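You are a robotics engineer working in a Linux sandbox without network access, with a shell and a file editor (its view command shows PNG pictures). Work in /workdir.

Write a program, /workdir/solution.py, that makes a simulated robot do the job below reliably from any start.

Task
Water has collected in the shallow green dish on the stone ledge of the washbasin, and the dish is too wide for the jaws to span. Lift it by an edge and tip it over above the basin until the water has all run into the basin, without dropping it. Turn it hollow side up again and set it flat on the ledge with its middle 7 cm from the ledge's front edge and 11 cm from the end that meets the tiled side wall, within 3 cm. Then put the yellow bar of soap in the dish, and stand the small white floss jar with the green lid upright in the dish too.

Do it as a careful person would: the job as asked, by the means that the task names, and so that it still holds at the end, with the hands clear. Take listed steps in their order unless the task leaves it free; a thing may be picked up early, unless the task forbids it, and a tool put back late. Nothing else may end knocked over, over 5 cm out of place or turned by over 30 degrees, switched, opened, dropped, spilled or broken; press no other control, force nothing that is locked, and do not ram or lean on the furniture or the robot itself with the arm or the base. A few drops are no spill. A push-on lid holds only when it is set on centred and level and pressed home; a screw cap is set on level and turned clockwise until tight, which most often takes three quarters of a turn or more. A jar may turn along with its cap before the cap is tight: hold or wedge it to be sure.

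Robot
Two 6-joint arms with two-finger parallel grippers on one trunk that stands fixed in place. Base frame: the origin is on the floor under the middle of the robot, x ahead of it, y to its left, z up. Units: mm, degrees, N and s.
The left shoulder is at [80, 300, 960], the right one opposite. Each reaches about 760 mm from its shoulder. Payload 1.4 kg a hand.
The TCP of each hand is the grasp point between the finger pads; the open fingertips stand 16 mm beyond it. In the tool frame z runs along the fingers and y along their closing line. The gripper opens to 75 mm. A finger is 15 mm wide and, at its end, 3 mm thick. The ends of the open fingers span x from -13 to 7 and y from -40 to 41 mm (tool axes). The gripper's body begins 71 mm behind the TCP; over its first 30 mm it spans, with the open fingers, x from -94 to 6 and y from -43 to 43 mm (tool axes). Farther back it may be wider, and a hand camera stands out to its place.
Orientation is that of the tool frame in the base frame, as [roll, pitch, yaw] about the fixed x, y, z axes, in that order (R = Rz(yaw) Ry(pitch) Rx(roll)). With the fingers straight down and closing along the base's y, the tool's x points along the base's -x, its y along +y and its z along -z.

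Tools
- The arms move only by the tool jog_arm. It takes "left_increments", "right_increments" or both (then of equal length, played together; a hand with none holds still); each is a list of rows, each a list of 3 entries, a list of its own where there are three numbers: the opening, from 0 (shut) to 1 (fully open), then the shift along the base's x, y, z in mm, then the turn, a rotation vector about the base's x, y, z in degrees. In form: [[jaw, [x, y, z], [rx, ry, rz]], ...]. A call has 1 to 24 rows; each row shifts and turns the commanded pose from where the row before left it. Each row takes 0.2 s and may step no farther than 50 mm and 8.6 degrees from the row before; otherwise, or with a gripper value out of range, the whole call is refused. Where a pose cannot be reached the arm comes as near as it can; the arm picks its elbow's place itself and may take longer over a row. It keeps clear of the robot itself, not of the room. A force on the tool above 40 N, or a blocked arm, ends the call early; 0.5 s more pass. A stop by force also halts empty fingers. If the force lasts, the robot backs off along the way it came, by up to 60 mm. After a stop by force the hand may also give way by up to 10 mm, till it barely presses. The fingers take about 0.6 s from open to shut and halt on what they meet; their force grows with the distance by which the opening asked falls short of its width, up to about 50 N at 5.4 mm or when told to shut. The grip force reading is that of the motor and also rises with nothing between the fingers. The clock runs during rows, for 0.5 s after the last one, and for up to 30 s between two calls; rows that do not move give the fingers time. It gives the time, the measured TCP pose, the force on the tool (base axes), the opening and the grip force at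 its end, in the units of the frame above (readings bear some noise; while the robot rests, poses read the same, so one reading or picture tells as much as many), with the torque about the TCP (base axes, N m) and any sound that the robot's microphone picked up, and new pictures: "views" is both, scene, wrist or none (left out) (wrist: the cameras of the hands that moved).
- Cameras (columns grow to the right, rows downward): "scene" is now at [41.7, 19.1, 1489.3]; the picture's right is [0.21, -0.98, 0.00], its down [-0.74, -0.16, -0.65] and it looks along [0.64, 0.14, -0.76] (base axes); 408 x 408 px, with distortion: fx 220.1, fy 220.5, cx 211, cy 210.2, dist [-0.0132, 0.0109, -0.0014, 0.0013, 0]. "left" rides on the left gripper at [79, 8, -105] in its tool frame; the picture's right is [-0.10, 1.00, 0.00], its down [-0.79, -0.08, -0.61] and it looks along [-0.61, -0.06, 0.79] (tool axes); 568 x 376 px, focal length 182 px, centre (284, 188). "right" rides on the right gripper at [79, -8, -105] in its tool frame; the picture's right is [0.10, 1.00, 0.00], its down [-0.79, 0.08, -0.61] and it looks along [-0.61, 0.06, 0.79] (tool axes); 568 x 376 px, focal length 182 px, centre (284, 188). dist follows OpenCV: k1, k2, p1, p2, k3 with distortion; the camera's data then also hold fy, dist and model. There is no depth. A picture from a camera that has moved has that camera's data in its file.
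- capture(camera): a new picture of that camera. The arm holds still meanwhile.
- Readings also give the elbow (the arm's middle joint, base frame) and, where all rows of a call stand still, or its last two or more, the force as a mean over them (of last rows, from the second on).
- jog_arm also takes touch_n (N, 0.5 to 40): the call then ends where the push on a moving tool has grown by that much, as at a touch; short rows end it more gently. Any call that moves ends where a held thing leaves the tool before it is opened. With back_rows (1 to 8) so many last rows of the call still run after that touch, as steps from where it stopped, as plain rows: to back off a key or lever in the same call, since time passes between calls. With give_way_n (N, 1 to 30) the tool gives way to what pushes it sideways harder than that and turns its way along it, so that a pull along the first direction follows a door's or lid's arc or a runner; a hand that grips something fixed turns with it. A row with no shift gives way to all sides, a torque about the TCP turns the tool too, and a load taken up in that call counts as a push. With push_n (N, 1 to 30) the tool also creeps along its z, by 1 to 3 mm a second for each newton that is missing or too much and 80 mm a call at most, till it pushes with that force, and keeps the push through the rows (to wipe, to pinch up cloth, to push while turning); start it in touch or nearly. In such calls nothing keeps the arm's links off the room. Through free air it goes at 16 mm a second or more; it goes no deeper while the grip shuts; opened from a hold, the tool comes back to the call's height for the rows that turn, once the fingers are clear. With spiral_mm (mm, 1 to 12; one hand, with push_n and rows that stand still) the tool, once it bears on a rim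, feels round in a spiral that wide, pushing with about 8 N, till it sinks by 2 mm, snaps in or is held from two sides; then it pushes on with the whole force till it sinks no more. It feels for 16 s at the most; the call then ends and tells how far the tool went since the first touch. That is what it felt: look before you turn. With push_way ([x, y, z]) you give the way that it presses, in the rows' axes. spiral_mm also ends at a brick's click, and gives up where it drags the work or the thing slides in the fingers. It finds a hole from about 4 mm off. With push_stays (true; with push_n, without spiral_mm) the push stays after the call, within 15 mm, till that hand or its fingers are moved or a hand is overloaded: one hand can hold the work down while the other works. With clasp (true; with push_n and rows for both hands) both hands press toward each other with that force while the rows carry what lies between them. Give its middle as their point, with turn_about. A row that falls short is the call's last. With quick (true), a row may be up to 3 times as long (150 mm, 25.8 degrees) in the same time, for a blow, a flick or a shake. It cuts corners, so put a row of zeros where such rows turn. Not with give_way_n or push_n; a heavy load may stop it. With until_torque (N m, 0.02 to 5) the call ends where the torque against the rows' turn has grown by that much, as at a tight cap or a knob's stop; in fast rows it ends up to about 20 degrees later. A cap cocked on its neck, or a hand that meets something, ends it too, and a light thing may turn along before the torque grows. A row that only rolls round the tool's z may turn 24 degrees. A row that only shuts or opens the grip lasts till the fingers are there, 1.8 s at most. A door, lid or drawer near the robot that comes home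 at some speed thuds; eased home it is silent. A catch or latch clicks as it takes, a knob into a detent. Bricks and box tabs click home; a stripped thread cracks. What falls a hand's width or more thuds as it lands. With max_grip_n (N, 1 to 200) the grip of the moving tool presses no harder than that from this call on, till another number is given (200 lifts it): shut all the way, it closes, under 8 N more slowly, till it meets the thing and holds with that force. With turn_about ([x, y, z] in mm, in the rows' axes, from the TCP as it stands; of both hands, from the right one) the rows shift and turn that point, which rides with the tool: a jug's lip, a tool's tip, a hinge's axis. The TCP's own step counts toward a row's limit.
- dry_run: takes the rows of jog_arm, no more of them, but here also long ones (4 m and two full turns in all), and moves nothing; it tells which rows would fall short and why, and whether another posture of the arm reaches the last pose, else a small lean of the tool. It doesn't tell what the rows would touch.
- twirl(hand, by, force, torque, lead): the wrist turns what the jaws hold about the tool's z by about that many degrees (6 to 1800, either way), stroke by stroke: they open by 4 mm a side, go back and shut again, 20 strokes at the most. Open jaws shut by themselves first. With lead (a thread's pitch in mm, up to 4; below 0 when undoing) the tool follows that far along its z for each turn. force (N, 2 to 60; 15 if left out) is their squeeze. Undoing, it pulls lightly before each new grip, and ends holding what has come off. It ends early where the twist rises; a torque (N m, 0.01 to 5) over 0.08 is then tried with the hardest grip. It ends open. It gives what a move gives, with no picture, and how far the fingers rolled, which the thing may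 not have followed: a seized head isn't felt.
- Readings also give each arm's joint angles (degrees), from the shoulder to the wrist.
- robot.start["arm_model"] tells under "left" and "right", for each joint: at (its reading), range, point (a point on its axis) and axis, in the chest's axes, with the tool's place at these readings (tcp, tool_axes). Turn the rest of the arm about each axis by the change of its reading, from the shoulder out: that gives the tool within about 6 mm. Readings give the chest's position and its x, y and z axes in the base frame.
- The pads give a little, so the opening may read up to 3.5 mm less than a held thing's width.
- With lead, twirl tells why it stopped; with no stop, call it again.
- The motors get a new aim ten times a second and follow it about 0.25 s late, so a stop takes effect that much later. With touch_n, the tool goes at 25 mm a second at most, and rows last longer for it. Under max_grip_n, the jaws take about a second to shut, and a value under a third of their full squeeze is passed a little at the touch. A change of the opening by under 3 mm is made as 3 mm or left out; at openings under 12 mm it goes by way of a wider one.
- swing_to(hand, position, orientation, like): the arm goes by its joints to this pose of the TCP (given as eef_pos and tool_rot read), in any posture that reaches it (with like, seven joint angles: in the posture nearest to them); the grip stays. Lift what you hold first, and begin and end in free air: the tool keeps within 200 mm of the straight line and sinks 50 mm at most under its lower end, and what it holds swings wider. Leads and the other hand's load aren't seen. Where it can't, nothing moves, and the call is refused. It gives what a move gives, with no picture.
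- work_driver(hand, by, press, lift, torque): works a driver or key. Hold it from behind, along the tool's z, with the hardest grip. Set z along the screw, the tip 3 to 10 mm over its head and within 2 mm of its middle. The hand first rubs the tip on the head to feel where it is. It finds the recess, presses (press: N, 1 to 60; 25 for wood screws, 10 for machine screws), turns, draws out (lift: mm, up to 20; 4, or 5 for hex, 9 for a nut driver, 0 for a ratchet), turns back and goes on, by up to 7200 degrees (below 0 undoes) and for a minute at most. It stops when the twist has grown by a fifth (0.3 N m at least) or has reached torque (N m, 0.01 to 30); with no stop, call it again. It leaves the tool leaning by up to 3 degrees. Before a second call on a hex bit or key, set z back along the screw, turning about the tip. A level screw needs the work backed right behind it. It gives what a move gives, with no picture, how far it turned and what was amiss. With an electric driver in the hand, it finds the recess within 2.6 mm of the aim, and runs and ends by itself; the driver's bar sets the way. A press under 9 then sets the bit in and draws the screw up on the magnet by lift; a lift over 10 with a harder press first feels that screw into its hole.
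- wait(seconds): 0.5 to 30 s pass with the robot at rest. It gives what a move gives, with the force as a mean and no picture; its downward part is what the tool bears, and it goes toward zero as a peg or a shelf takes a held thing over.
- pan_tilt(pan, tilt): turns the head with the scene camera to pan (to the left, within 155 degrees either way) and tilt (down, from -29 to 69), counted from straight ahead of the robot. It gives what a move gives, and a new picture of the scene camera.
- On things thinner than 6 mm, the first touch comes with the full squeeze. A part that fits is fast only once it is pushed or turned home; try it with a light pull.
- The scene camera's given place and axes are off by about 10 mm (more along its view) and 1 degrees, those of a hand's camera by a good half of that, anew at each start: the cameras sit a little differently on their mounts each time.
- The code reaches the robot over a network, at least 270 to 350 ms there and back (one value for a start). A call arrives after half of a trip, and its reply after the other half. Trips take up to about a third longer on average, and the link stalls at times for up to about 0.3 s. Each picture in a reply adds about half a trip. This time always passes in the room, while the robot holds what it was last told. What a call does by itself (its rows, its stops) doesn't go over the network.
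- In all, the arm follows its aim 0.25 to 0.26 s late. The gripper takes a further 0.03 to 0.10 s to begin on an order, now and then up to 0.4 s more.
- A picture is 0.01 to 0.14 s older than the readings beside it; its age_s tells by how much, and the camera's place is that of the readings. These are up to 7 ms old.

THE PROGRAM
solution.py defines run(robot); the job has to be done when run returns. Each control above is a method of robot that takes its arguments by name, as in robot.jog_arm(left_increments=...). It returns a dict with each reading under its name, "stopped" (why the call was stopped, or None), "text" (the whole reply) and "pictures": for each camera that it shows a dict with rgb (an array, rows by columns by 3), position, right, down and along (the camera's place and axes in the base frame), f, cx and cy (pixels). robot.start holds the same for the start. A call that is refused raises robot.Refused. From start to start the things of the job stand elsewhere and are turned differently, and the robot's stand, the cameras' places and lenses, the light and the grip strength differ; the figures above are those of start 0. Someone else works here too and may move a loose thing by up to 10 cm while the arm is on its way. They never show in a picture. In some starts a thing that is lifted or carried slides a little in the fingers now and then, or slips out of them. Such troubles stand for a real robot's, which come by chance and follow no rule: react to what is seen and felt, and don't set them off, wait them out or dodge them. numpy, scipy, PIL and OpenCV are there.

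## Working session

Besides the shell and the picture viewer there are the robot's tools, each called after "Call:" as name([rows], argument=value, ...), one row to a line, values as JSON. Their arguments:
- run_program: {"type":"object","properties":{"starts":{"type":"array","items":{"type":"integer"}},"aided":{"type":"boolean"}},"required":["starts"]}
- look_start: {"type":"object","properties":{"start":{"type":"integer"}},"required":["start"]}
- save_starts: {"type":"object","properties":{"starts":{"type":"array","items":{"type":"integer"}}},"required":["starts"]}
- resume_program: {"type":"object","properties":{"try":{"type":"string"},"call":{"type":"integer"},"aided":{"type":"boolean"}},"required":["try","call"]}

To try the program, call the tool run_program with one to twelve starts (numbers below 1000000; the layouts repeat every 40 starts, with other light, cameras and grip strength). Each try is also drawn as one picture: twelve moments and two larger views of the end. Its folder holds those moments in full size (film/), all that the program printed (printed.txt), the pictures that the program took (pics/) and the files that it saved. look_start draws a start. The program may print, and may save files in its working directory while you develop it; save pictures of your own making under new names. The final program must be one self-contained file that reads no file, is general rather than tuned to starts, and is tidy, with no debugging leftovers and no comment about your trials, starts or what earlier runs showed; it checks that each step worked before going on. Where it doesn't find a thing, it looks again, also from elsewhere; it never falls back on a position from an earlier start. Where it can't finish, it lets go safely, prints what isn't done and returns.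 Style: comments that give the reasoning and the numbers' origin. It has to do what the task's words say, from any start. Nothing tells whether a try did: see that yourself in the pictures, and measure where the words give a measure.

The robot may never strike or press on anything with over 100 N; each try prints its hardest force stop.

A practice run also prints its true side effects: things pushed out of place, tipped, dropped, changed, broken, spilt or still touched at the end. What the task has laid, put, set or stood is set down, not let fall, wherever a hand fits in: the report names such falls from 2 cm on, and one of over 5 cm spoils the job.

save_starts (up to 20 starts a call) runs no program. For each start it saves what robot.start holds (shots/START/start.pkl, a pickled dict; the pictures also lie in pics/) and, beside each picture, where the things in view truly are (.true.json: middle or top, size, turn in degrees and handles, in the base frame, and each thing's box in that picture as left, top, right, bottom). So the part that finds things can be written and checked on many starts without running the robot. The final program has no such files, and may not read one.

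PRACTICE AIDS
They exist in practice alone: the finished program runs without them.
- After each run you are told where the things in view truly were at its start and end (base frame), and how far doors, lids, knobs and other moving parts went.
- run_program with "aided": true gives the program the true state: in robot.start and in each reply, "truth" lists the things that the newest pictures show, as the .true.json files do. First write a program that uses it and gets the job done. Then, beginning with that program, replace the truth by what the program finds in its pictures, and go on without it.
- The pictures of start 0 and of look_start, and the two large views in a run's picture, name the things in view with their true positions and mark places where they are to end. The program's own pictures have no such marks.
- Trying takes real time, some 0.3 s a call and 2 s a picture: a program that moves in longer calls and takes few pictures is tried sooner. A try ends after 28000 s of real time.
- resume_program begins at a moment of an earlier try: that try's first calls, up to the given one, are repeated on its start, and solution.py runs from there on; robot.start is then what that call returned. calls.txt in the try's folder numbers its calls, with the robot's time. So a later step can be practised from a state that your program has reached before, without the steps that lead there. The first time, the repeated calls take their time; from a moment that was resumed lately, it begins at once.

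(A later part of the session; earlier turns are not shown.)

Call:
run_program(starts=[60009,70009,60019,60028,60037,60021,60033,60002,60011,60032,60030,60024])

```text
start 60009: the program ran to its end; ended at 224 s after 110 calls; force stops 0; side effects: none; picture: runs/025_start60009/film.png
truly, at the start (base frame, mm): laundry tablet dish middle [607.0, -177.0, 760.0], turned 90.0 degrees; wash basin middle [713.0, 243.0, 615.0], turned 0.0 degrees; vanity ledge top [750.0, -140.0, 748.0], turned 0.0 degrees; laundry soap bar middle [721.0, 29.0, 813.0], turned -11.0 degrees; floss jar middle [542.0, 36.0, 818.0], turned -36.0 degrees; toothbrush middle [802.0, 365.0, 809.0], turned 92.0 degrees; basin tap lever middle [826.0, 243.0, 898.0], turned to -0.0 degrees (shut 0.0, open 28.0); toothbrush middle [822.0, 385.0, 809.0], turned 86.0 degrees; teal hand towel middle [698.0, 603.0, 766.0], its own corners [[543.0, 515.0, 747.0], [558.0, 515.0, 762.0], [561.0, 489.0, 754.0], [543.0, 521.0, 781.0]], 28% lying open
truly, at the end (base frame, mm): laundry tablet dish middle [638.0, -168.0, 760.0], turned 89.0 degrees; wash basin middle [713.0, 243.0, 615.0], turned 0.0 degrees; vanity ledge top [750.0, -140.0, 748.0], turned 0.0 degrees; laundry soap bar middle [647.0, -142.0, 765.0], turned -6.0 degrees; floss jar middle [620.0, -204.0, 770.0], turned -51.0 degrees
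truly, parts that move: basin tap lever turns from 0 (shut) to 28 (open) degrees: -0 at the start, -0 to -0 on the way, -0 at the end; hand wash pump slides from 0 (shut) to 13 (open) mm: -0 at the start, -0 to -0 on the way, -0 at the end
putting the soap in the dish: the soap is no longer where it was
Done.

start 70009: the program ran to its end; ended at 202 s after 105 calls; force stops 0; side effects: none; picture: runs/025_start70009/film.png
truly, at the start (base frame, mm): laundry tablet dish middle [607.0, -177.0, 760.0], turned 90.0 degrees; wash basin middle [713.0, 243.0, 615.0], turned 0.0 degrees; vanity ledge top [750.0, -140.0, 748.0], turned 0.0 degrees; laundry soap bar middle [721.0, 29.0, 813.0], turned -11.0 degrees; floss jar middle [542.0, 36.0, 818.0], turned -36.0 degrees; toothbrush middle [802.0, 365.0, 809.0], turned 92.0 degrees; basin tap lever middle [826.0, 243.0, 898.0], turned to -0.0 degrees (shut 0.0, open 28.0); toothbrush middle [822.0, 385.0, 809.0], turned 86.0 degrees; teal hand towel middle [698.0, 603.0, 766.0], its own corners [[543.0, 515.0, 747.0], [558.0, 515.0, 762.0], [561.0, 489.0, 754.0], [543.0, 521.0, 781.0]], 28% lying open
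truly, at the end (base frame, mm): laundry tablet dish middle [637.0, -169.0, 760.0], turned 90.0 degrees; wash basin middle [713.0, 243.0, 615.0], turned 0.0 degrees; vanity ledge top [750.0, -140.0, 748.0], turned 0.0 degrees; laundry soap bar middle [644.0, -140.0, 765.0], turned 2.0 degrees; floss jar middle [640.0, -206.0, 770.0], turned -51.0 degrees
truly, parts that move: basin tap lever turns from 0 (shut) to 28 (open) degrees: -0 at the start, -0 to -0 on the way, -0 at the end; hand wash pump slides from 0 (shut) to 13 (open) mm: -0 at the start, -0 to -0 on the way, -0 at the end
Done.

start 60019: the program ran to its end; ended at 196 s after 93 calls; force stops 0; side effects: none; picture: runs/025_start60019/film.png
truly, at the start (base frame, mm): laundry tablet dish middle [706.0, -145.0, 760.0], turned 90.0 degrees; wash basin middle [713.0, 293.0, 615.0], turned 0.0 degrees; vanity ledge top [750.0, -90.0, 748.0], turned 0.0 degrees; laundry soap bar middle [689.0, 77.0, 813.0], turned 176.0 degrees; floss jar middle [484.0, 125.0, 818.0], turned -104.0 degrees; basin tap lever middle [826.0, 293.0, 898.0], turned to -0.0 degrees (shut 0.0, open 28.0); toothbrush middle [802.0, 415.0, 809.0], turned 92.0 degrees
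truly, at the end (base frame, mm): laundry tablet dish middle [636.0, -119.0, 760.0], turned 90.0 degrees; wash basin middle [713.0, 293.0, 615.0], turned 0.0 degrees; vanity ledge top [750.0, -90.0, 748.0], turned 0.0 degrees; laundry soap bar middle [646.0, -92.0, 765.0], turned 177.0 degrees; floss jar middle [639.0, -155.0, 770.0], turned -120.0 degrees
truly, parts that move: basin tap lever turns from 0 (shut) to 28 (open) degrees: -0 at the start, -0 to -0 on the way, -0 at the end; hand wash pump slides from 0 (shut) to 13 (open) mm: -0 at the start, -0 to -0 on the way, -0 at the end
Done.

start 60028: the program ran to its end; ended at 186 s after 93 calls; force stops 0; side effects: none; picture: runs/025_start60028/film.png
truly, at the start (base frame, mm): laundry tablet dish middle [669.0, -120.0, 760.0], turned 90.0 degrees; wash basin middle [713.0, 293.0, 615.0], turned 0.0 degrees; vanity ledge top [750.0, -90.0, 748.0], turned 0.0 degrees; laundry soap bar middle [648.0, 77.0, 813.0], turned 171.0 degrees; floss jar middle [517.0, 79.0, 818.0], turned -49.0 degrees; basin tap lever middle [826.0, 293.0, 898.0], turned to -0.0 degrees (shut 0.0, open 28.0); toothbrush middle [802.0, 415.0, 809.0], turned 92.0 degrees
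truly, at the end (base frame, mm): laundry tablet dish middle [635.0, -118.0, 760.0], turned 90.0 degrees; wash basin middle [713.0, 293.0, 615.0], turned 0.0 degrees; vanity ledge top [750.0, -90.0, 748.0], turned 0.0 degrees; laundry soap bar middle [644.0, -91.0, 765.0], turned 177.0 degrees; floss jar middle [636.0, -154.0, 770.0], turned -65.0 degrees
truly, parts that move: basin tap lever turns from 0 (shut) to 28 (open) degrees: -0 at the start, -0 to -0 on the way, -0 at the end; hand wash pump slides from 0 (shut) to 13 (open) mm: -0 at the start, -0 to -0 on the way, -0 at the end
Done.

start 60037: the program ran to its end; ended at 119 s after 68 calls; force stops 0; side effects: none; picture: runs/025_start60037/film.png
truly, at the start (base frame, mm): laundry tablet dish middle [733.0, -196.0, 760.0], turned 90.0 degrees; wash basin middle [713.0, 243.0, 615.0], turned 0.0 degrees; vanity ledge top [750.0, -140.0, 748.0], turned 0.0 degrees; laundry soap bar middle [622.0, 34.0, 813.0], turned -2.0 degrees; floss jar middle [478.0, 19.0, 818.0], turned -9.0 degrees; toothbrush middle [802.0, 365.0, 809.0], turned 92.0 degrees; basin tap lever middle [826.0, 243.0, 898.0], turned to -0.0 degrees (shut 0.0, open 28.0); toothbrush middle [822.0, 385.0, 809.0], turned 86.0 degrees; teal hand towel middle [698.0, 603.0, 766.0], its own corners [[543.0, 515.0, 747.0], [558.0, 515.0, 762.0], [561.0, 489.0, 754.0], [543.0, 521.0, 781.0]], 28% lying open
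truly, at the end (base frame, mm): laundry tablet dish middle [733.0, -196.0, 760.0], turned 90.0 degrees; wash basin middle [713.0, 243.0, 615.0], turned 0.0 degrees; vanity ledge top [750.0, -140.0, 748.0], turned 0.0 degrees; laundry soap bar middle [622.0, 34.0, 813.0], turned -2.0 degrees; floss jar middle [478.0, 19.0, 818.0], turned -9.0 degrees
truly, parts that move: basin tap lever turns from 0 (shut) to 28 (open) degrees: -0 at the start, -0 to -0 on the way, -0 at the end; hand wash pump slides from 0 (shut) to 13 (open) mm: -0 at the start, -0 to -0 on the way, -0 at the end
pouring the water out: the dish is no longer where it was
pouring the water out: the dish is no longer where it was
pouring the water out: the dish is no longer where it was
pouring the water out: the dish is no longer where it was
pouring the water out: the dish is no longer where it was
pouring the water out: the dish is no longer where it was
Not done: pouring the water out; setting the dish in its place; putting the soap in the dish; standing the jar in the dish.

start 60021: the program ran to its end; ended at 181 s after 90 calls; force stops 0; side effects: none; picture: runs/025_start60021/film.png
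truly, at the start (base frame, mm): laundry tablet dish middle [621.0, -85.0, 760.0], turned 90.0 degrees; wash basin middle [713.0, 293.0, 615.0], turned 0.0 degrees; vanity ledge top [750.0, -90.0, 748.0], turned 0.0 degrees; laundry soap bar middle [613.0, 77.0, 813.0], turned 166.0 degrees; floss jar middle [478.0, 169.0, 818.0], turned -159.0 degrees; basin tap lever middle [826.0, 293.0, 898.0], turned to -0.0 degrees (shut 0.0, open 28.0); toothbrush middle [802.0, 415.0, 809.0], turned 92.0 degrees
truly, at the end (base frame, mm): laundry tablet dish middle [637.0, -118.0, 760.0], turned 89.0 degrees; wash basin middle [713.0, 293.0, 615.0], turned 0.0 degrees; vanity ledge top [750.0, -90.0, 748.0], turned 0.0 degrees; laundry soap bar middle [644.0, -98.0, 765.0], turned 172.0 degrees; floss jar middle [619.0, -155.0, 770.0], turned 176.0 degrees
truly, parts that move: basin tap lever turns from 0 (shut) to 28 (open) degrees: -0 at the start, -0 to -0 on the way, -0 at the end; hand wash pump slides from 0 (shut) to 13 (open) mm: -0 at the start, -0 to -0 on the way, -0 at the end
Done.

start 60033: the program ran to its end; ended at 173 s after 84 calls; force stops 0; side effects: none; picture: runs/025_start60033/film.png
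truly, at the start (base frame, mm): laundry tablet dish middle [664.0, -201.0, 760.0], turned 90.0 degrees; wash basin middle [713.0, 193.0, 615.0], turned 0.0 degrees; vanity ledge top [750.0, -190.0, 748.0], turned 0.0 degrees; laundry soap bar middle [693.0, -18.0, 813.0], turned 178.0 degrees; floss jar middle [484.0, 10.0, 818.0], turned 108.0 degrees; teal hand towel middle [698.0, 553.0, 766.0], its own corners [[543.0, 465.0, 747.0], [558.0, 465.0, 762.0], [561.0, 439.0, 754.0], [543.0, 471.0, 781.0]], 28% lying open; toothbrush middle [802.0, 315.0, 809.0], turned 92.0 degrees; toothbrush middle [822.0, 335.0, 809.0], turned 86.0 degrees; basin tap lever middle [826.0, 193.0, 898.0], turned to -0.0 degrees (shut 0.0, open 28.0)
truly, at the end (base frame, mm): laundry tablet dish middle [634.0, -222.0, 760.0], turned 90.0 degrees; wash basin middle [713.0, 193.0, 615.0], turned 0.0 degrees; vanity ledge top [750.0, -190.0, 748.0], turned 0.0 degrees; laundry soap bar middle [634.0, -201.0, 765.0], turned 176.0 degrees; floss jar middle [634.0, -264.0, 770.0], turned 84.0 degrees
truly, parts that move: basin tap lever turns from 0 (shut) to 28 (open) degrees: -0 at the start, -0 to -0 on the way, -0 at the end; hand wash pump slides from 0 (shut) to 13 (open) mm: -0 at the start, -0 to -0 on the way, -0 at the end
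Done.

start 60002: the program ran to its end; ended at 197 s after 96 calls; force stops 0; side effects: none; picture: runs/025_start60002/film.png
truly, at the start (base frame, mm): laundry tablet dish middle [628.0, -103.0, 760.0], turned 90.0 degrees; wash basin middle [713.0, 243.0, 615.0], turned 0.0 degrees; vanity ledge top [750.0, -140.0, 748.0], turned 0.0 degrees; laundry soap bar middle [683.0, 29.0, 813.0], turned -176.0 degrees; floss jar middle [551.0, 34.0, 818.0], turned 46.0 degrees; toothbrush middle [802.0, 365.0, 809.0], turned 92.0 degrees; basin tap lever middle [826.0, 243.0, 898.0], turned to -0.0 degrees (shut 0.0, open 28.0); toothbrush middle [822.0, 385.0, 809.0], turned 86.0 degrees; teal hand towel middle [698.0, 603.0, 766.0], its own corners [[543.0, 515.0, 747.0], [558.0, 515.0, 762.0], [561.0, 489.0, 754.0], [543.0, 521.0, 781.0]], 28% lying open
truly, at the end (base frame, mm): laundry tablet dish middle [634.0, -170.0, 760.0], turned 90.0 degrees; wash basin middle [713.0, 243.0, 615.0], turned 0.0 degrees; vanity ledge top [750.0, -140.0, 748.0], turned 0.0 degrees; laundry soap bar middle [642.0, -143.0, 765.0], turned 177.0 degrees; floss jar middle [616.0, -206.0, 770.0], turned 32.0 degrees
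truly, parts that move: basin tap lever turns from 0 (shut) to 28 (open) degrees: -0 at the start, -0 to -0 on the way, -0 at the end; hand wash pump slides from 0 (shut) to 13 (open) mm: -0 at the start, -0 to -0 on the way, -0 at the end
Done.

start 60011: the program ran to its end; ended at 214 s after 102 calls; force stops 0; side effects: none; picture: runs/025_start60011/film.png
truly, at the start (base frame, mm): laundry tablet dish middle [770.0, -139.0, 760.0], turned 90.0 degrees; wash basin middle [763.0, 243.0, 615.0], turned 0.0 degrees; vanity ledge top [800.0, -140.0, 748.0], turned 0.0 degrees; laundry soap bar middle [680.0, 25.0, 813.0], turned 0.0 degrees; floss jar middle [526.0, 22.0, 818.0], turned -75.0 degrees
truly, at the end (base frame, mm): laundry tablet dish middle [684.0, -170.0, 760.0], turned 89.0 degrees; wash basin middle [763.0, 243.0, 615.0], turned 0.0 degrees; vanity ledge top [800.0, -140.0, 748.0], turned 0.0 degrees; laundry soap bar middle [689.0, -140.0, 765.0], turned 2.0 degrees; floss jar middle [684.0, -208.0, 770.0], turned -91.0 degrees
truly, parts that move: hand wash pump slides from 0 (shut) to 13 (open) mm: -0 at the start, -0 to -0 on the way, -0 at the end; basin tap lever turns from 0 (shut) to 28 (open) degrees: -0 at the start, -0 to -0 on the way, -0 at the end
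Done.

start 60032: the program ran to its end; ended at 255 s after 130 calls; force stops 0; side effects: none; picture: runs/025_start60032/film.png
truly, at the start (base frame, mm): laundry tablet dish middle [723.0, -119.0, 760.0], turned 90.0 degrees; wash basin middle [713.0, 243.0, 615.0], turned 0.0 degrees; vanity ledge top [750.0, -140.0, 748.0], turned 0.0 degrees; laundry soap bar middle [652.0, 34.0, 813.0], turned 3.0 degrees; floss jar middle [493.0, 15.0, 818.0], turned 97.0 degrees; toothbrush middle [802.0, 365.0, 809.0], turned 92.0 degrees; basin tap lever middle [826.0, 243.0, 898.0], turned to -0.0 degrees (shut 0.0, open 28.0); teal hand towel middle [698.0, 603.0, 766.0], its own corners [[543.0, 515.0, 747.0], [558.0, 515.0, 762.0], [561.0, 489.0, 754.0], [543.0, 521.0, 781.0]], 28% lying open; toothbrush middle [822.0, 385.0, 809.0], turned 86.0 degrees
truly, at the end (base frame, mm): laundry tablet dish middle [635.0, -170.0, 760.0], turned 90.0 degrees; wash basin middle [713.0, 243.0, 615.0], turned 0.0 degrees; vanity ledge top [750.0, -140.0, 748.0], turned 0.0 degrees; laundry soap bar middle [639.0, -148.0, 765.0], turned -5.0 degrees; floss jar middle [637.0, -212.0, 770.0], turned 74.0 degrees
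truly, parts that move: basin tap lever turns from 0 (shut) to 28 (open) degrees: -0 at the start, -0 to -0 on the way, -0 at the end; hand wash pump slides from 0 (shut) to 13 (open) mm: -0 at the start, -0 to -0 on the way, -0 at the end
putting the soap in the dish: the fingers closed to 58 mm on the soap
Done.

start 60030: the program ran to its end; ended at 173 s after 85 calls; force stops 0; side effects: none; picture: runs/025_start60030/film.png
truly, at the start (base frame, mm): laundry tablet dish middle [708.0, -180.0, 760.0], turned 90.0 degrees; wash basin middle [713.0, 243.0, 615.0], turned 0.0 degrees; vanity ledge top [750.0, -140.0, 748.0], turned 0.0 degrees; laundry soap bar middle [568.0, 29.0, 813.0], turned 10.0 degrees; floss jar middle [481.0, 45.0, 818.0], turned 74.0 degrees; toothbrush middle [802.0, 365.0, 809.0], turned 92.0 degrees; basin tap lever middle [826.0, 243.0, 898.0], turned to -0.0 degrees (shut 0.0, open 28.0); teal hand towel middle [698.0, 603.0, 766.0], its own corners [[543.0, 515.0, 747.0], [558.0, 515.0, 762.0], [561.0, 489.0, 754.0], [543.0, 521.0, 781.0]], 28% lying open; toothbrush middle [822.0, 385.0, 809.0], turned 86.0 degrees
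truly, at the end (base frame, mm): laundry tablet dish middle [637.0, -173.0, 760.0], turned 89.0 degrees; wash basin middle [713.0, 243.0, 615.0], turned 0.0 degrees; vanity ledge top [750.0, -140.0, 748.0], turned 0.0 degrees; laundry soap bar middle [637.0, -150.0, 765.0], turned -1.0 degrees; floss jar middle [638.0, -213.0, 770.0], turned 57.0 degrees
truly, parts that move: basin tap lever turns from 0 (shut) to 28 (open) degrees: -0 at the start, -0 to -0 on the way, -0 at the end; hand wash pump slides from 0 (shut) to 13 (open) mm: -0 at the start, -0 to -0 on the way, -0 at the end
Done.

start 60024: the program ran to its end; ended at 190 s after 95 calls; force stops 0; side effects: none; picture: runs/025_start60024/film.png
truly, at the start (base frame, mm): laundry tablet dish middle [666.0, -195.0, 760.0], turned 90.0 degrees; wash basin middle [713.0, 243.0, 615.0], turned 0.0 degrees; vanity ledge top [750.0, -140.0, 748.0], turned 0.0 degrees; laundry soap bar middle [664.0, 25.0, 813.0], turned 5.0 degrees; floss jar middle [546.0, 23.0, 818.0], turned -55.0 degrees; toothbrush middle [802.0, 365.0, 809.0], turned 92.0 degrees; basin tap lever middle [826.0, 243.0, 898.0], turned to -0.0 degrees (shut 0.0, open 28.0); teal hand towel middle [698.0, 603.0, 766.0], its own corners [[543.0, 515.0, 747.0], [558.0, 515.0, 762.0], [561.0, 489.0, 754.0], [543.0, 521.0, 781.0]], 28% lying open; toothbrush middle [822.0, 385.0, 809.0], turned 86.0 degrees
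truly, at the end (base frame, mm): laundry tablet dish middle [637.0, -171.0, 760.0], turned 89.0 degrees; wash basin middle [713.0, 243.0, 615.0], turned 0.0 degrees; vanity ledge top [750.0, -140.0, 748.0], turned 0.0 degrees; laundry soap bar middle [642.0, -150.0, 765.0], turned -4.0 degrees; floss jar middle [620.0, -211.0, 770.0], turned -71.0 degrees
truly, parts that move: basin tap lever turns from 0 (shut) to 28 (open) degrees: -0 at the start, -0 to -0 on the way, -0 at the end; hand wash pump slides from 0 (shut) to 13 (open) mm: -0 at the start, -0 to -0 on the way, -0 at the end
pouring the water out: the dish is no longer where it was
Done.
```

```bash
cd /workdir/tools; grep -E '^\[(7|9|1[0-9]|2[0-2])\]' ../runs/025_start60037/notes.txt | grep -v -E '\] (went|jar|soap|room) ' | sed -E 's/, soap: \([^)]*\)//; s/, jar: \([^)]*\)//' | cut -c1-170; echo; grep -B6 SETBACK ../runs/025_start60024/notes.txt | grep -v -E '\] (went|jar|soap|room) '| cut -c1-150; python mont.py 025_start60037 right 2 1.1 9 11 13 14
```

```text
[7] mount [-4.3 -4.7  4.3] 0.09 (([-6.  0.  0.] 0.78) ([-6.  2.  0.] 0.75) ([-7. -4.  0.] 0.67))
[7] dish (748.00 [167.5  85.  751.2] 0.27 1.00 [2.3 1.2 1.7 0.  0.  0.5])
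[7] look [-69.9 155.6 921.7] bend [   0.4    0.    -0.1   -0.5    0.8   -3.1  562.  -276.1] {dish: ([169.7  81.3 749.9] 0.27 1.00)}
[7] dish (748.00 [173.6  77.  748.8] -0.10 0.91 [1.1 0.4 0.8 0.  0.  0.5])
[7] look [-70.5 160.  921.6] bend [   0.9   -0.4    0.6   -0.6    0.8   -2.8  559.  -277.5] {dish: ([173.1  81.7 748.4] -0.08 0.91)}
[7] travel None 15 88.11
[9] dish (748.00 [173.2  82.  748.1] 0.06 0.88 [1.  0.4 0.6 0.  0.  0.5])
[9] look [-31.3 151.7 905.5] bend [   0.9   -0.5    0.7   -0.6    0.8   -2.8  558.4 -278.1] {dish: ([173.2  82.9 748.1] 0.06 0.88)}
[9] STEP pouring the water out
[9] choose dish None
[9] choose dish (3.91 [-34.5   0.   25.7] 48.00 -0.00 37.70)
[9] travel None 15 21.34
[11] dish (748.00 [174.2  85.2 747.7] 0.04 0.68 [0.4 0.2 0.1 0.  0.  0.5])
[11] look [137.6  83.6 815.9] bend [   0.7   -0.5    0.9   -0.5    0.7   -3.1  558.9 -280.6] {dish: ([174.3  85.3 748. ] 0.04 0.68)}
[13] off [-2.5  0.2 -2.3] [-0.2  0.3 -0.2]
[14] dish None
[14] look [137.3  85.4 771.3] bend [   0.6   -0.6    1.1   -0.5    0.7   -3.1  558.4 -280.9] {}
[14] SETBACK pouring the water out the dish is no longer where it was
[17] travel None 15 26.36
[19] dish (748.00 [172.2  85.9 748.8] 0.37 0.88 [0.9 0.4 0.6 0.  0.  0.5])
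[19] look [-29.  150.  907.2] bend [   0.6   -0.7    1.1   -0.7    0.8   -3.1  558.3 -280.8] {dish: ([172.4  85.4 748.2] 0.35 0.88)}
[19] STEP pouring the water out
[19] choose dish None
[19] choose dish (3.91 [-34.5   0.   25.7] 48.00 -0.00 38.71)
[19] travel None 15 23.34
[21] dish (748.00 [173.8  84.  748.3] -0.04 0.60 [0.5 0.3 0.2 0.  0.  0.5])
[21] look [134.9  86.9 816.9] bend [   0.6   -0.6    1.    -0.6    0.7   -3.2  558.4 -280.7] {dish: ([173.8  84.  748.3] -0.04 0.60)}

[11] look [101.2 160.5 811. ] bend [   0.2   -1.1    2.    -3.3   -1.4   -1.6  565.6 -276.6] {dish: ([108.2  87.6 747.3] -0.37 0.80), soap: ([105.4 30
[13] off [-1.6 -0.2 -1.3] [-0.1  0.2 -0.1]
[14] dish None
[14] look [103.  165.6 766.6] bend [   0.2   -1.2    2.    -3.3   -1.4   -1.7  565.7 -277.4] {soap: ([103.4 309.5 800. ] 5.25 0.53)}
[14] SETBACK pouring the water out the dish is no longer where it was
```

View /workdir/view/a.png

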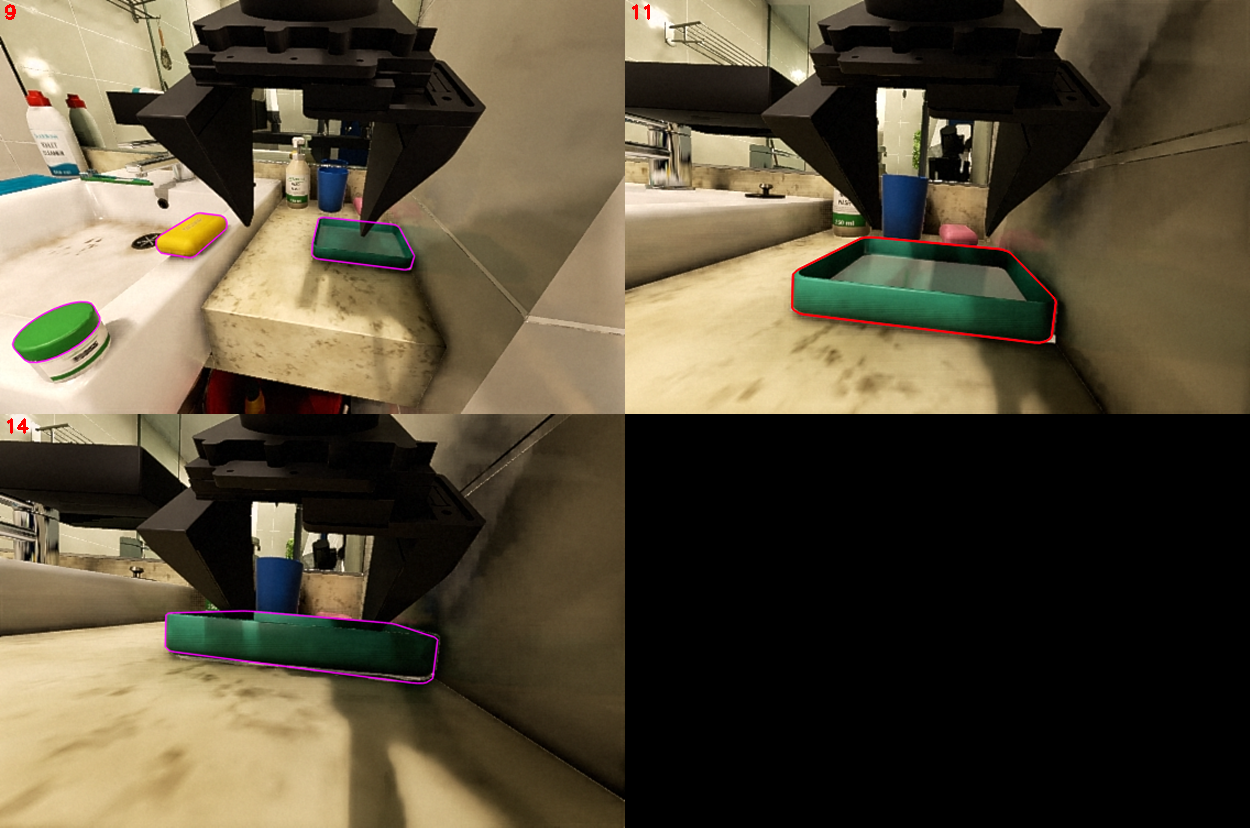

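```bash
cd /workdir; wc -l dev/*.py; cat dev/p0_doc.py dev/p1_base.py dev/p2_see.py
```

```text
   13 dev/p0_doc.py
   74 dev/p1_base.py
  251 dev/p2_see.py
  158 dev/p2b_find.py
   59 dev/p3_kin.py
   64 dev/p4_room.py
  198 dev/p5_arm.py
  653 dev/p6_job.py
   28 dev/p8_fault.py
   37 dev/p9_dev.py
   26 dev/x0.py
 1561 total
"""Empty the green dish into the basin, set it in its place on the ledge, and put the soap and the floss jar in it.

The right arm does all the work, guided by its hand camera. Lengths are in mm, angles in degrees.

- The arm is soft and its readings are degrees off, so its pictures calibrate it: the fingers'
  outline gives the camera's mount, and the room's square edges give the camera's true attitude.
- The ledge and the basin are built in, so one model of them is located afresh at every start.
  The loose things are found by their colour, and placed by fitting their outline.
- Force readings are swamped by the joints' friction. Grips are checked by the fingers' width
  and by a picture; a touch shows as the hand no longer following its command.
- The job runs in rounds: look, do the first step that is still open, look again. A thing that was
  moved or has slipped is thus simply found and taken anew.
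"""
import collections
import contextlib
import copy
import dataclasses
import itertools

import cv2
import numpy as np
from scipy.ndimage import map_coordinates
from scipy.optimize import least_squares
from scipy.spatial.transform import Rotation

X, Y, Z = np.eye(3)


# ======== Geometry


def turn(vector):
    """Rotation matrix of a rotation vector in degrees."""
    return Rotation.from_rotvec(vector, degrees=True).as_matrix()


def turn_vector(matrix):
    """Rotation vector, in degrees, of a rotation matrix."""
    return Rotation.from_matrix(matrix).as_rotvec(degrees=True)


def unit(v):
    return v / (np.linalg.norm(v, axis=-1, keepdims=True) + 1e-12)


def angle_between(a, b):
    return float(np.degrees(np.arccos(np.clip(unit(a) @ unit(b), -1, 1))))


class Pose:
    """A rigid frame: origin p and axes R (as columns)."""

    def __init__(self, p=(0, 0, 0), R=None):
        self.p = np.array(p, float)
        self.R = np.eye(3) if R is None else np.array(R, float)

    def __matmul__(self, other):
        return Pose(self.p + self.R @ other.p, self.R @ other.R)

    def __call__(self, points):
        """Takes points from this frame to the outer one."""
        return np.asarray(points, float) @ self.R.T + self.p

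    def inverse(self):
        return Pose(-self.R.T @ self.p, self.R.T)

    def moved(self, shift=(0, 0, 0), rotation=(0, 0, 0)):
        """Shifted, and turned about its own origin, along the outer frame's axes."""
        return Pose(self.p + shift, turn(rotation) @ self.R)

    def toward(self, other, share):
        return self.moved((other.p - self.p) * share, turn_vector(other.R @ self.R.T) * share)

    def angle_to(self, other):
        return float(np.linalg.norm(turn_vector(other.R @ self.R.T)))

    @property
    def yaw(self):
        """Read off the y axis, which stays level however far the hand is tilted."""
        return float(np.degrees(np.arctan2(-self.R[0, 1], self.R[1, 1])))

    @property
    def lean(self):
        """How far the z axis is from upright."""
        return angle_between(self.R[:, 2], Z)


# ======== Pictures


def rounded_box(half_x, half_y, corner, rings):
    """Points on a box with round corners; rings are (height, inset) pairs."""
    points = []
    for (z, inset), quarter in itertools.product(rings, range(4)):
        a = np.radians(quarter * 90 + np.linspace(0, 90, 7))
        middle = np.array([half_x - corner, half_y - corner]) * np.sign([np.cos(a[3]), np.sin(a[3])])
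        points.append(np.c_[middle + (corner - inset) * np.c_[np.cos(a), np.sin(a)], np.full(7, z)])
    return np.vstack(points)


LID_EDGE = 24.4  # height at which the jar's green lid begins
# The coloured part of each thing in its own frame (origin in the middle of its foot). As measured, the
# dish is 110 x 160 x 25, the soap 80 x 52 x 26, and the jar 33 across and 36 high.
SHAPE = {
    "dish": rounded_box(55, 80, 13, [(2, 1.7), (4, 0), (23.5, 0), (24.5, 1)]),
    "soap": rounded_box(39.8, 26, 11, [(0, 11), (1.5, 5.5), (5.5, 1.5), (11, 0),
                                       (15, 0), (20.5, 1.5), (24.5, 5.5), (26, 11)]),
    "jar": rounded_box(16.3, 16.3, 16.3, [(LID_EDGE, 0), (35, 0), (36, 1)]),
}
EDGE_BIAS = 0.35  # px by which blur puts a coloured outline inside the true one
# Hue range (degrees), least saturation and least brightness, after white balance. The dish is a bluish
# green (hue 165) and the lid a pure one (120); the soap's saturation sets it off from the beige stone.
COLOUR = {"dish": (143, 186, 0.42, 0.04), "soap": (38, 66, 0.62, 0.13), "jar": (100, 143, 0.40, 0.07)}
# Mixes of red, green and blue that fall off sharply at each thing's outline.
CONTRAST = {"dish": (-1, 0.35, 0), "soap": (0.3, 0.3, -1), "jar": (-0.7, 0.7, -0.3)}


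class View:
    """One picture as from a pinhole camera, with that camera's pose and a mask of what is hidden in it."""

    def __init__(self, picture, white=None):
        self.f = float(picture["f"])
        self.centre = np.array([picture["cx"], picture["cy"]]) - 0.5
        rgb = np.asarray(picture["rgb"])
        if "dist" in picture:
            lens = np.array([[self.f, 0, self.centre[0]], [0, picture.get("fy", self.f), self.centre[1]], [0, 0, 1]])
            ideal = np.array([[self.f, 0, self.centre[0]], [0, self.f, self.centre[1]], [0, 0, 1]])
            maps = cv2.initUndistortRectifyMap(lens, np.array(picture["dist"], float), None, ideal,
                                               rgb.shape[1::-1], cv2.CV_32FC1)
            rgb = cv2.remap(rgb, *maps, cv2.INTER_CUBIC, borderMode=cv2.BORDER_REPLICATE)
        self.rgb = cv2.GaussianBlur(rgb.astype(np.float32), (0, 0), 0.6)
        self.grey = self.rgb.mean(2)
        self.white = np.ones(3) if white is None else white
        # With the white basin in view, the bright, pale, unclipped pixels tell the colour cast.
        top = self.rgb.max(2)
        pale = (top < 250) & (self.rgb.min(2) > 0.72 * top)
        if white is None and pale.sum() > 500:
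            self.white = np.median(self.rgb[pale & (top >= np.percentile(top[pale], 85))], axis=0)
        self.rgb *= self.white.mean() / self.white
        self.hsv = cv2.cvtColor(self.rgb / 255, cv2.COLOR_RGB2HSV)
        axes = np.array([picture["right"], picture["down"], picture["along"]], float).T
        self.pose = Pose(picture["position"], Rotation.from_matrix(axes).as_matrix())
        self.hidden = np.zeros(self.grey.shape, np.uint8)

    def project(self, points, pose=None):
        pose = pose or self.pose
        local = (points - pose.p) @ pose.R
        return local[..., :2] / np.maximum(local[..., 2:], 5) * self.f + self.centre

    def rays(self, pixels):
        flat = (np.atleast_2d(pixels) - self.centre) / self.f
        return unit(np.c_[flat, np.ones(len(flat))]) @ self.pose.R.T

    def on_level(self, pixels, z):
        """Where the pixels' rays come down to height z."""
        rays = self.rays(pixels)
        return self.pose.p + rays * ((z - self.pose.p[2]) / np.minimum(rays[:, 2:], -0.02))

    def clear_at(self, pixels):
        """Which pixels lie inside the picture and off the robot's own hand."""
        return sample(1 - self.hidden.astype(np.float32), pixels, "constant") > 0.99

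    def mask(self, name):
        """The pixels that have a thing's colour."""
        low, high, saturation, brightness = COLOUR[name]
        h, s, v = cv2.split(self.hsv)
        return ((h > low) & (h < high) & (s > saturation) & (v > brightness)).astype(np.uint8)


def sample(image, pixels, outside="nearest"):
    return map_coordinates(image, [pixels[..., 1], pixels[..., 0]], order=1, mode=outside)


def steepest_rise(image, pixels, normals, reach):
    """Along each normal, where the image rises most steeply (sub-pixel), and by how much."""
    steps = np.arange(-reach - 1.5, reach + 1.51, 0.5)
    profile = sample(image, pixels[:, None] + normals[:, None] * steps[:, None])
    rise, steps = profile[:, 4:] - profile[:, :-4], steps[2:-2]
    k = np.argmax(rise * np.exp(-0.5 * (steps / reach) ** 2), axis=1).clip(1, len(steps) - 2)
    a, b, c = (rise[np.arange(len(k)), k + d] for d in (-1, 0, 1))
    offset = steps[k] + 0.5 * np.clip((a - c) / np.minimum(2 * (a - 2 * b + c), -1e-6), -1, 1)
    return pixels + normals * offset[:, None], b


def hull_sides(pixels):
    """Corners and outward normals of the convex hull of picture points."""
    corners = pixels[cv2.convexHull(pixels.astype(np.float32), returnPoints=False)[:, 0]]
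    along = unit(np.roll(corners, -1, axis=0) - corners)
    return corners, np.c_[along[:, 1], -along[:, 0]]


def beyond_hull(points, pixels):
    """Signed distance (px) by which each point lies outside the hull of the pixels."""
    corners, normals = hull_sides(pixels)
    return (points @ normals.T - (corners * normals).sum(1)).max(1)


def outline(view, name, blob):
    """Sub-pixel points of a coloured blob's true outline.

    All three things are convex, so dents in the blob, and stretches along the
    hand or the picture's border, belong to something in front and are left out.
    """
    contours = cv2.findContours(blob, cv2.RETR_EXTERNAL, cv2.CHAIN_APPROX_NONE)[0]
    points = np.vstack(contours)[:, 0].astype(float)
    corners, normals = hull_sides(points)
    outside = points @ normals.T - (corners * normals).sum(1)
    normals = normals[outside.argmax(1)]
    keep = (outside.max(1) > -2) & view.clear_at(points + 3 * normals) & view.clear_at(points)
    step = max(1, keep.sum() // 120)
    points, normals = points[keep][::step], normals[keep][::step]
    if len(points) < 6:
        return np.zeros((0, 2))
    points, rise = steepest_rise(-view.rgb @ CONTRAST[name], points + 0.5 * normals, normals, 2)
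    return points[rise > 0.3 * np.median(rise)]


def trace(view, name, pose, reach=2.5):
    """Outline points found along a thing's expected outline, and the share of its visible part that they cover."""
    corners, normals = hull_sides(view.project(pose(SHAPE[name])))
    sides = np.roll(corners, -1, axis=0) - corners
    run = np.r_[0, np.cumsum(np.linalg.norm(sides, axis=1))]
    at = np.linspace(0, run[-1], int(np.clip(run[-1] / 1.5, 16, 160)), endpoint=False)
    k = np.searchsorted(run, at, side="right") - 1
    points, normals = corners[k] + unit(sides[k]) * (at - run[k])[:, None], normals[k]
    points, rise = steepest_rise(-view.rgb @ CONTRAST[name], points, normals, reach)
    clear = view.clear_at(points + 3 * normals) & view.clear_at(points)
    # The dish's lowest 5 mm merge with its shadow: an edge there counts as found, but is too vague to fit.
    shade = 5 * view.f / np.linalg.norm(pose.p - view.pose.p) if name == "dish" else 2
    colour = cv2.dilate(view.mask(name), np.ones((3, 3))).astype(np.float32)
    crisp, vague = ((sample(colour, points - inset * normals) > 0.5) & (rise > 4) & clear for inset in (2, shade))
    return (points + EDGE_BIAS * normals)[crisp], (crisp | vague).mean() / max(clear.mean(), 0.6)


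def straight_lines(view):
    """Ends of the straight edges in a picture, and their lengths (px)."""
    detector = cv2.createLineSegmentDetector(cv2.LSD_REFINE_STD, 1.0, 0.6, 1.2)
    found = detector.detect(cv2.GaussianBlur(view.grey, (0, 0), 0.55).astype(np.uint8))[0]
    ends = np.zeros((0, 2, 2)) if found is None else found.reshape(-1, 2, 2).astype(float)
    lengths = np.linalg.norm(ends[:, 0] - ends[:, 1], axis=1)
    # The loose things have straight edges too, but needn't lie square.
    loose = cv2.dilate(view.mask("dish") | view.mask("soap"), np.ones((7, 7), np.uint8))
    keep = (lengths > 14) & view.clear_at(ends.mean(1)) & (sample(loose, ends.mean(1)) == 0)
    return ends[keep], lengths[keep]


def square_up(view, doubt):
    """The turn that makes the picture's lines run along the room's three axes.

    Tiles, mirror, shelf and basin are all square to the room, so their edges give
    a camera's true attitude. Returns the rotation vector and its information matrix.
    """
    ends, lengths = straight_lines(view)
    a, b = view.rays(ends[:, 0]), view.rays(ends[:, 1])
    planes, middles = unit(np.cross(a, b)), unit(a + b)
    noise = np.hypot(0.25, 86 / lengths ** 1.5)  # degrees; a short line's direction is less sure
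    rows = np.arange(len(ends))

    def misfit(vector):
        """Each line's angle off the nearest axis, its slope with the turn, and whether it isn't seen end-on."""
        R = turn(vector)
        n, spread = planes @ R.T, np.sqrt(1.000001 - (middles @ R.T) ** 2)
        axis = np.argmin(np.abs(n / spread), axis=1)
        spread = spread[rows, axis]
        return np.degrees(n[rows, axis] / spread), np.cross(n, np.eye(3)[axis]) / spread[:, None], spread > 0.3

    results = []
    # Several first guesses, because stray lines make shallow false minima.
    for vector in np.vstack([np.zeros(3), 0.7 * doubt * np.eye(3), -0.7 * doubt * np.eye(3)]):
        # The band within which a line counts narrows step by step.
        for width in np.geomspace(max(doubt, 0.6), 0.4, 10):
            error, slope, useful = misfit(vector)
            weight = useful / noise ** 2 / (1 + error ** 2 / (width ** 2 + (14 / lengths) ** 2)) ** 2
            information = slope.T @ (slope * weight[:, None])
            vector = vector - np.linalg.solve(information + np.eye(3) / doubt ** 2,
                                              slope.T @ (weight * error) + vector / doubt ** 2)
        error, _, useful = misfit(vector)
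        support = (useful * lengths * np.exp(-0.5 * (error / (0.2 + noise)) ** 2)).sum()
        results.append((support, vector, information))
    return max(results, key=lambda r: r[0])[1:]


# Outline of the open fingers as the hand camera sees it (tool frame, triangulated from its pictures),
# each from the far edge of the pad, over the tip and down the back to the finger's root.
FINGERS = np.array([
    [[-37.4, -39.1, -22.2], [-6.8, -37.9, 14.1], [4.2, -38.1, 15.0], [6.1, -40.2, 15.4],
     [6.4, -44.9, -12.5], [6.5, -60.8, -51.0], [4.2, -62.5, -69.9], [-34.2, -63.1, -69.7]],
    [[-46.7, 39.2, -33.7], [-7.0, 37.4, 14.2], [4.2, 37.7, 15.1], [5.9, 39.9, 15.3],
     [6.3, 44.6, -12.6], [6.3, 62.3, -53.7], [6.5, 62.5, -62.4], [-37.3, 61.9, -62.8]]])
JAW_SPAN = 75.0
# The right hand camera's nominal place on the tool, from the robot's description.
MOUNT = Pose([79.1, -7.8, -105.3], Rotation.from_matrix(
    [[0.0976, -0.787, -0.6092], [0.9952, 0.0771, 0.0598], [0, -0.6122, 0.7907]]).as_matrix())


def fingers_at(opening):
    return FINGERS + np.array([-1, 1])[:, None, None] * Y * (opening - JAW_SPAN) / 2


def find_mount(views):
    """Where the hand camera truly sits, from the open fingers' outline.

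    The fingers stay put and dark while the background changes, so the brightest
    value of each pixel over a few pictures shows them cleanly. Returns the mount
    and the median misfit (px).
    """
    view, grey = views[0], np.max([v.grey for v in views], axis=0)
    sides = [(f, k, t) for f in (0, 1) for k, n in enumerate((14, 2, 1, 4, 12, 5, 8)) for t in (np.arange(n) + .5) / n]
    finger, k, t = (np.array(column) for column in zip(*sides))
    along = FINGERS[finger, k + 1] - FINGERS[finger, k]
    points = FINGERS[finger, k] + along * t[:, None]
    tangent = unit(view.project(points + 0.01 * along, MOUNT) - view.project(points, MOUNT))
    normals = np.c_[tangent[:, 1], -tangent[:, 0]] * (2 * finger[:, None] - 1)
    # A coarse search over three times the mount's stated error of about 6 mm, then a fit to the edges.
    shifts = np.array(list(itertools.product(np.arange(-18, 19, 2.0), repeat=3)))
    pixels = view.project(points - shifts[:, None], MOUNT)
    soft = cv2.GaussianBlur(np.log(np.clip(grey, 45, 150)), (0, 0), 1.5)
    score = (sample(soft, pixels + 3 * normals) - sample(soft, pixels - 3 * normals)).sum(1)
    x = np.r_[shifts[score.argmax()], 0, 0, 0]
    for reach in (5, 3, 2, 2):
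        edge, rise = steepest_rise(grey, view.project(points, MOUNT.moved(x[:3], x[3:])), normals, reach)

        def misfit(x):
            return ((view.project(points, MOUNT.moved(x[:3], x[3:])) - edge) * normals).sum(1)[rise > 12]
        x = least_squares(lambda x: np.r_[misfit(x) / 0.4, x[:3] / 5, x[3:] / 0.3], x, loss="soft_l1").x
    return MOUNT.moved(x[:3], x[3:]), float(np.median(np.abs(misfit(x))))


def hide_hand(view, mount, opening):
    """Marks the pixels that the fingers and the gripper's body cover."""
    body = np.array(list(itertools.product((-94, 6), (-44, 44), (-60, -125))), float)
    for points in (*fingers_at(opening), body):
        pixels = view.project(points, mount)
        corners = cv2.convexHull(np.round(pixels).astype(np.int32)) if points is body else np.round(pixels)
        cv2.fillPoly(view.hidden, [corners.astype(np.int32)], 1)
    view.hidden = cv2.dilate(view.hidden, np.ones((5, 5), np.uint8))
```

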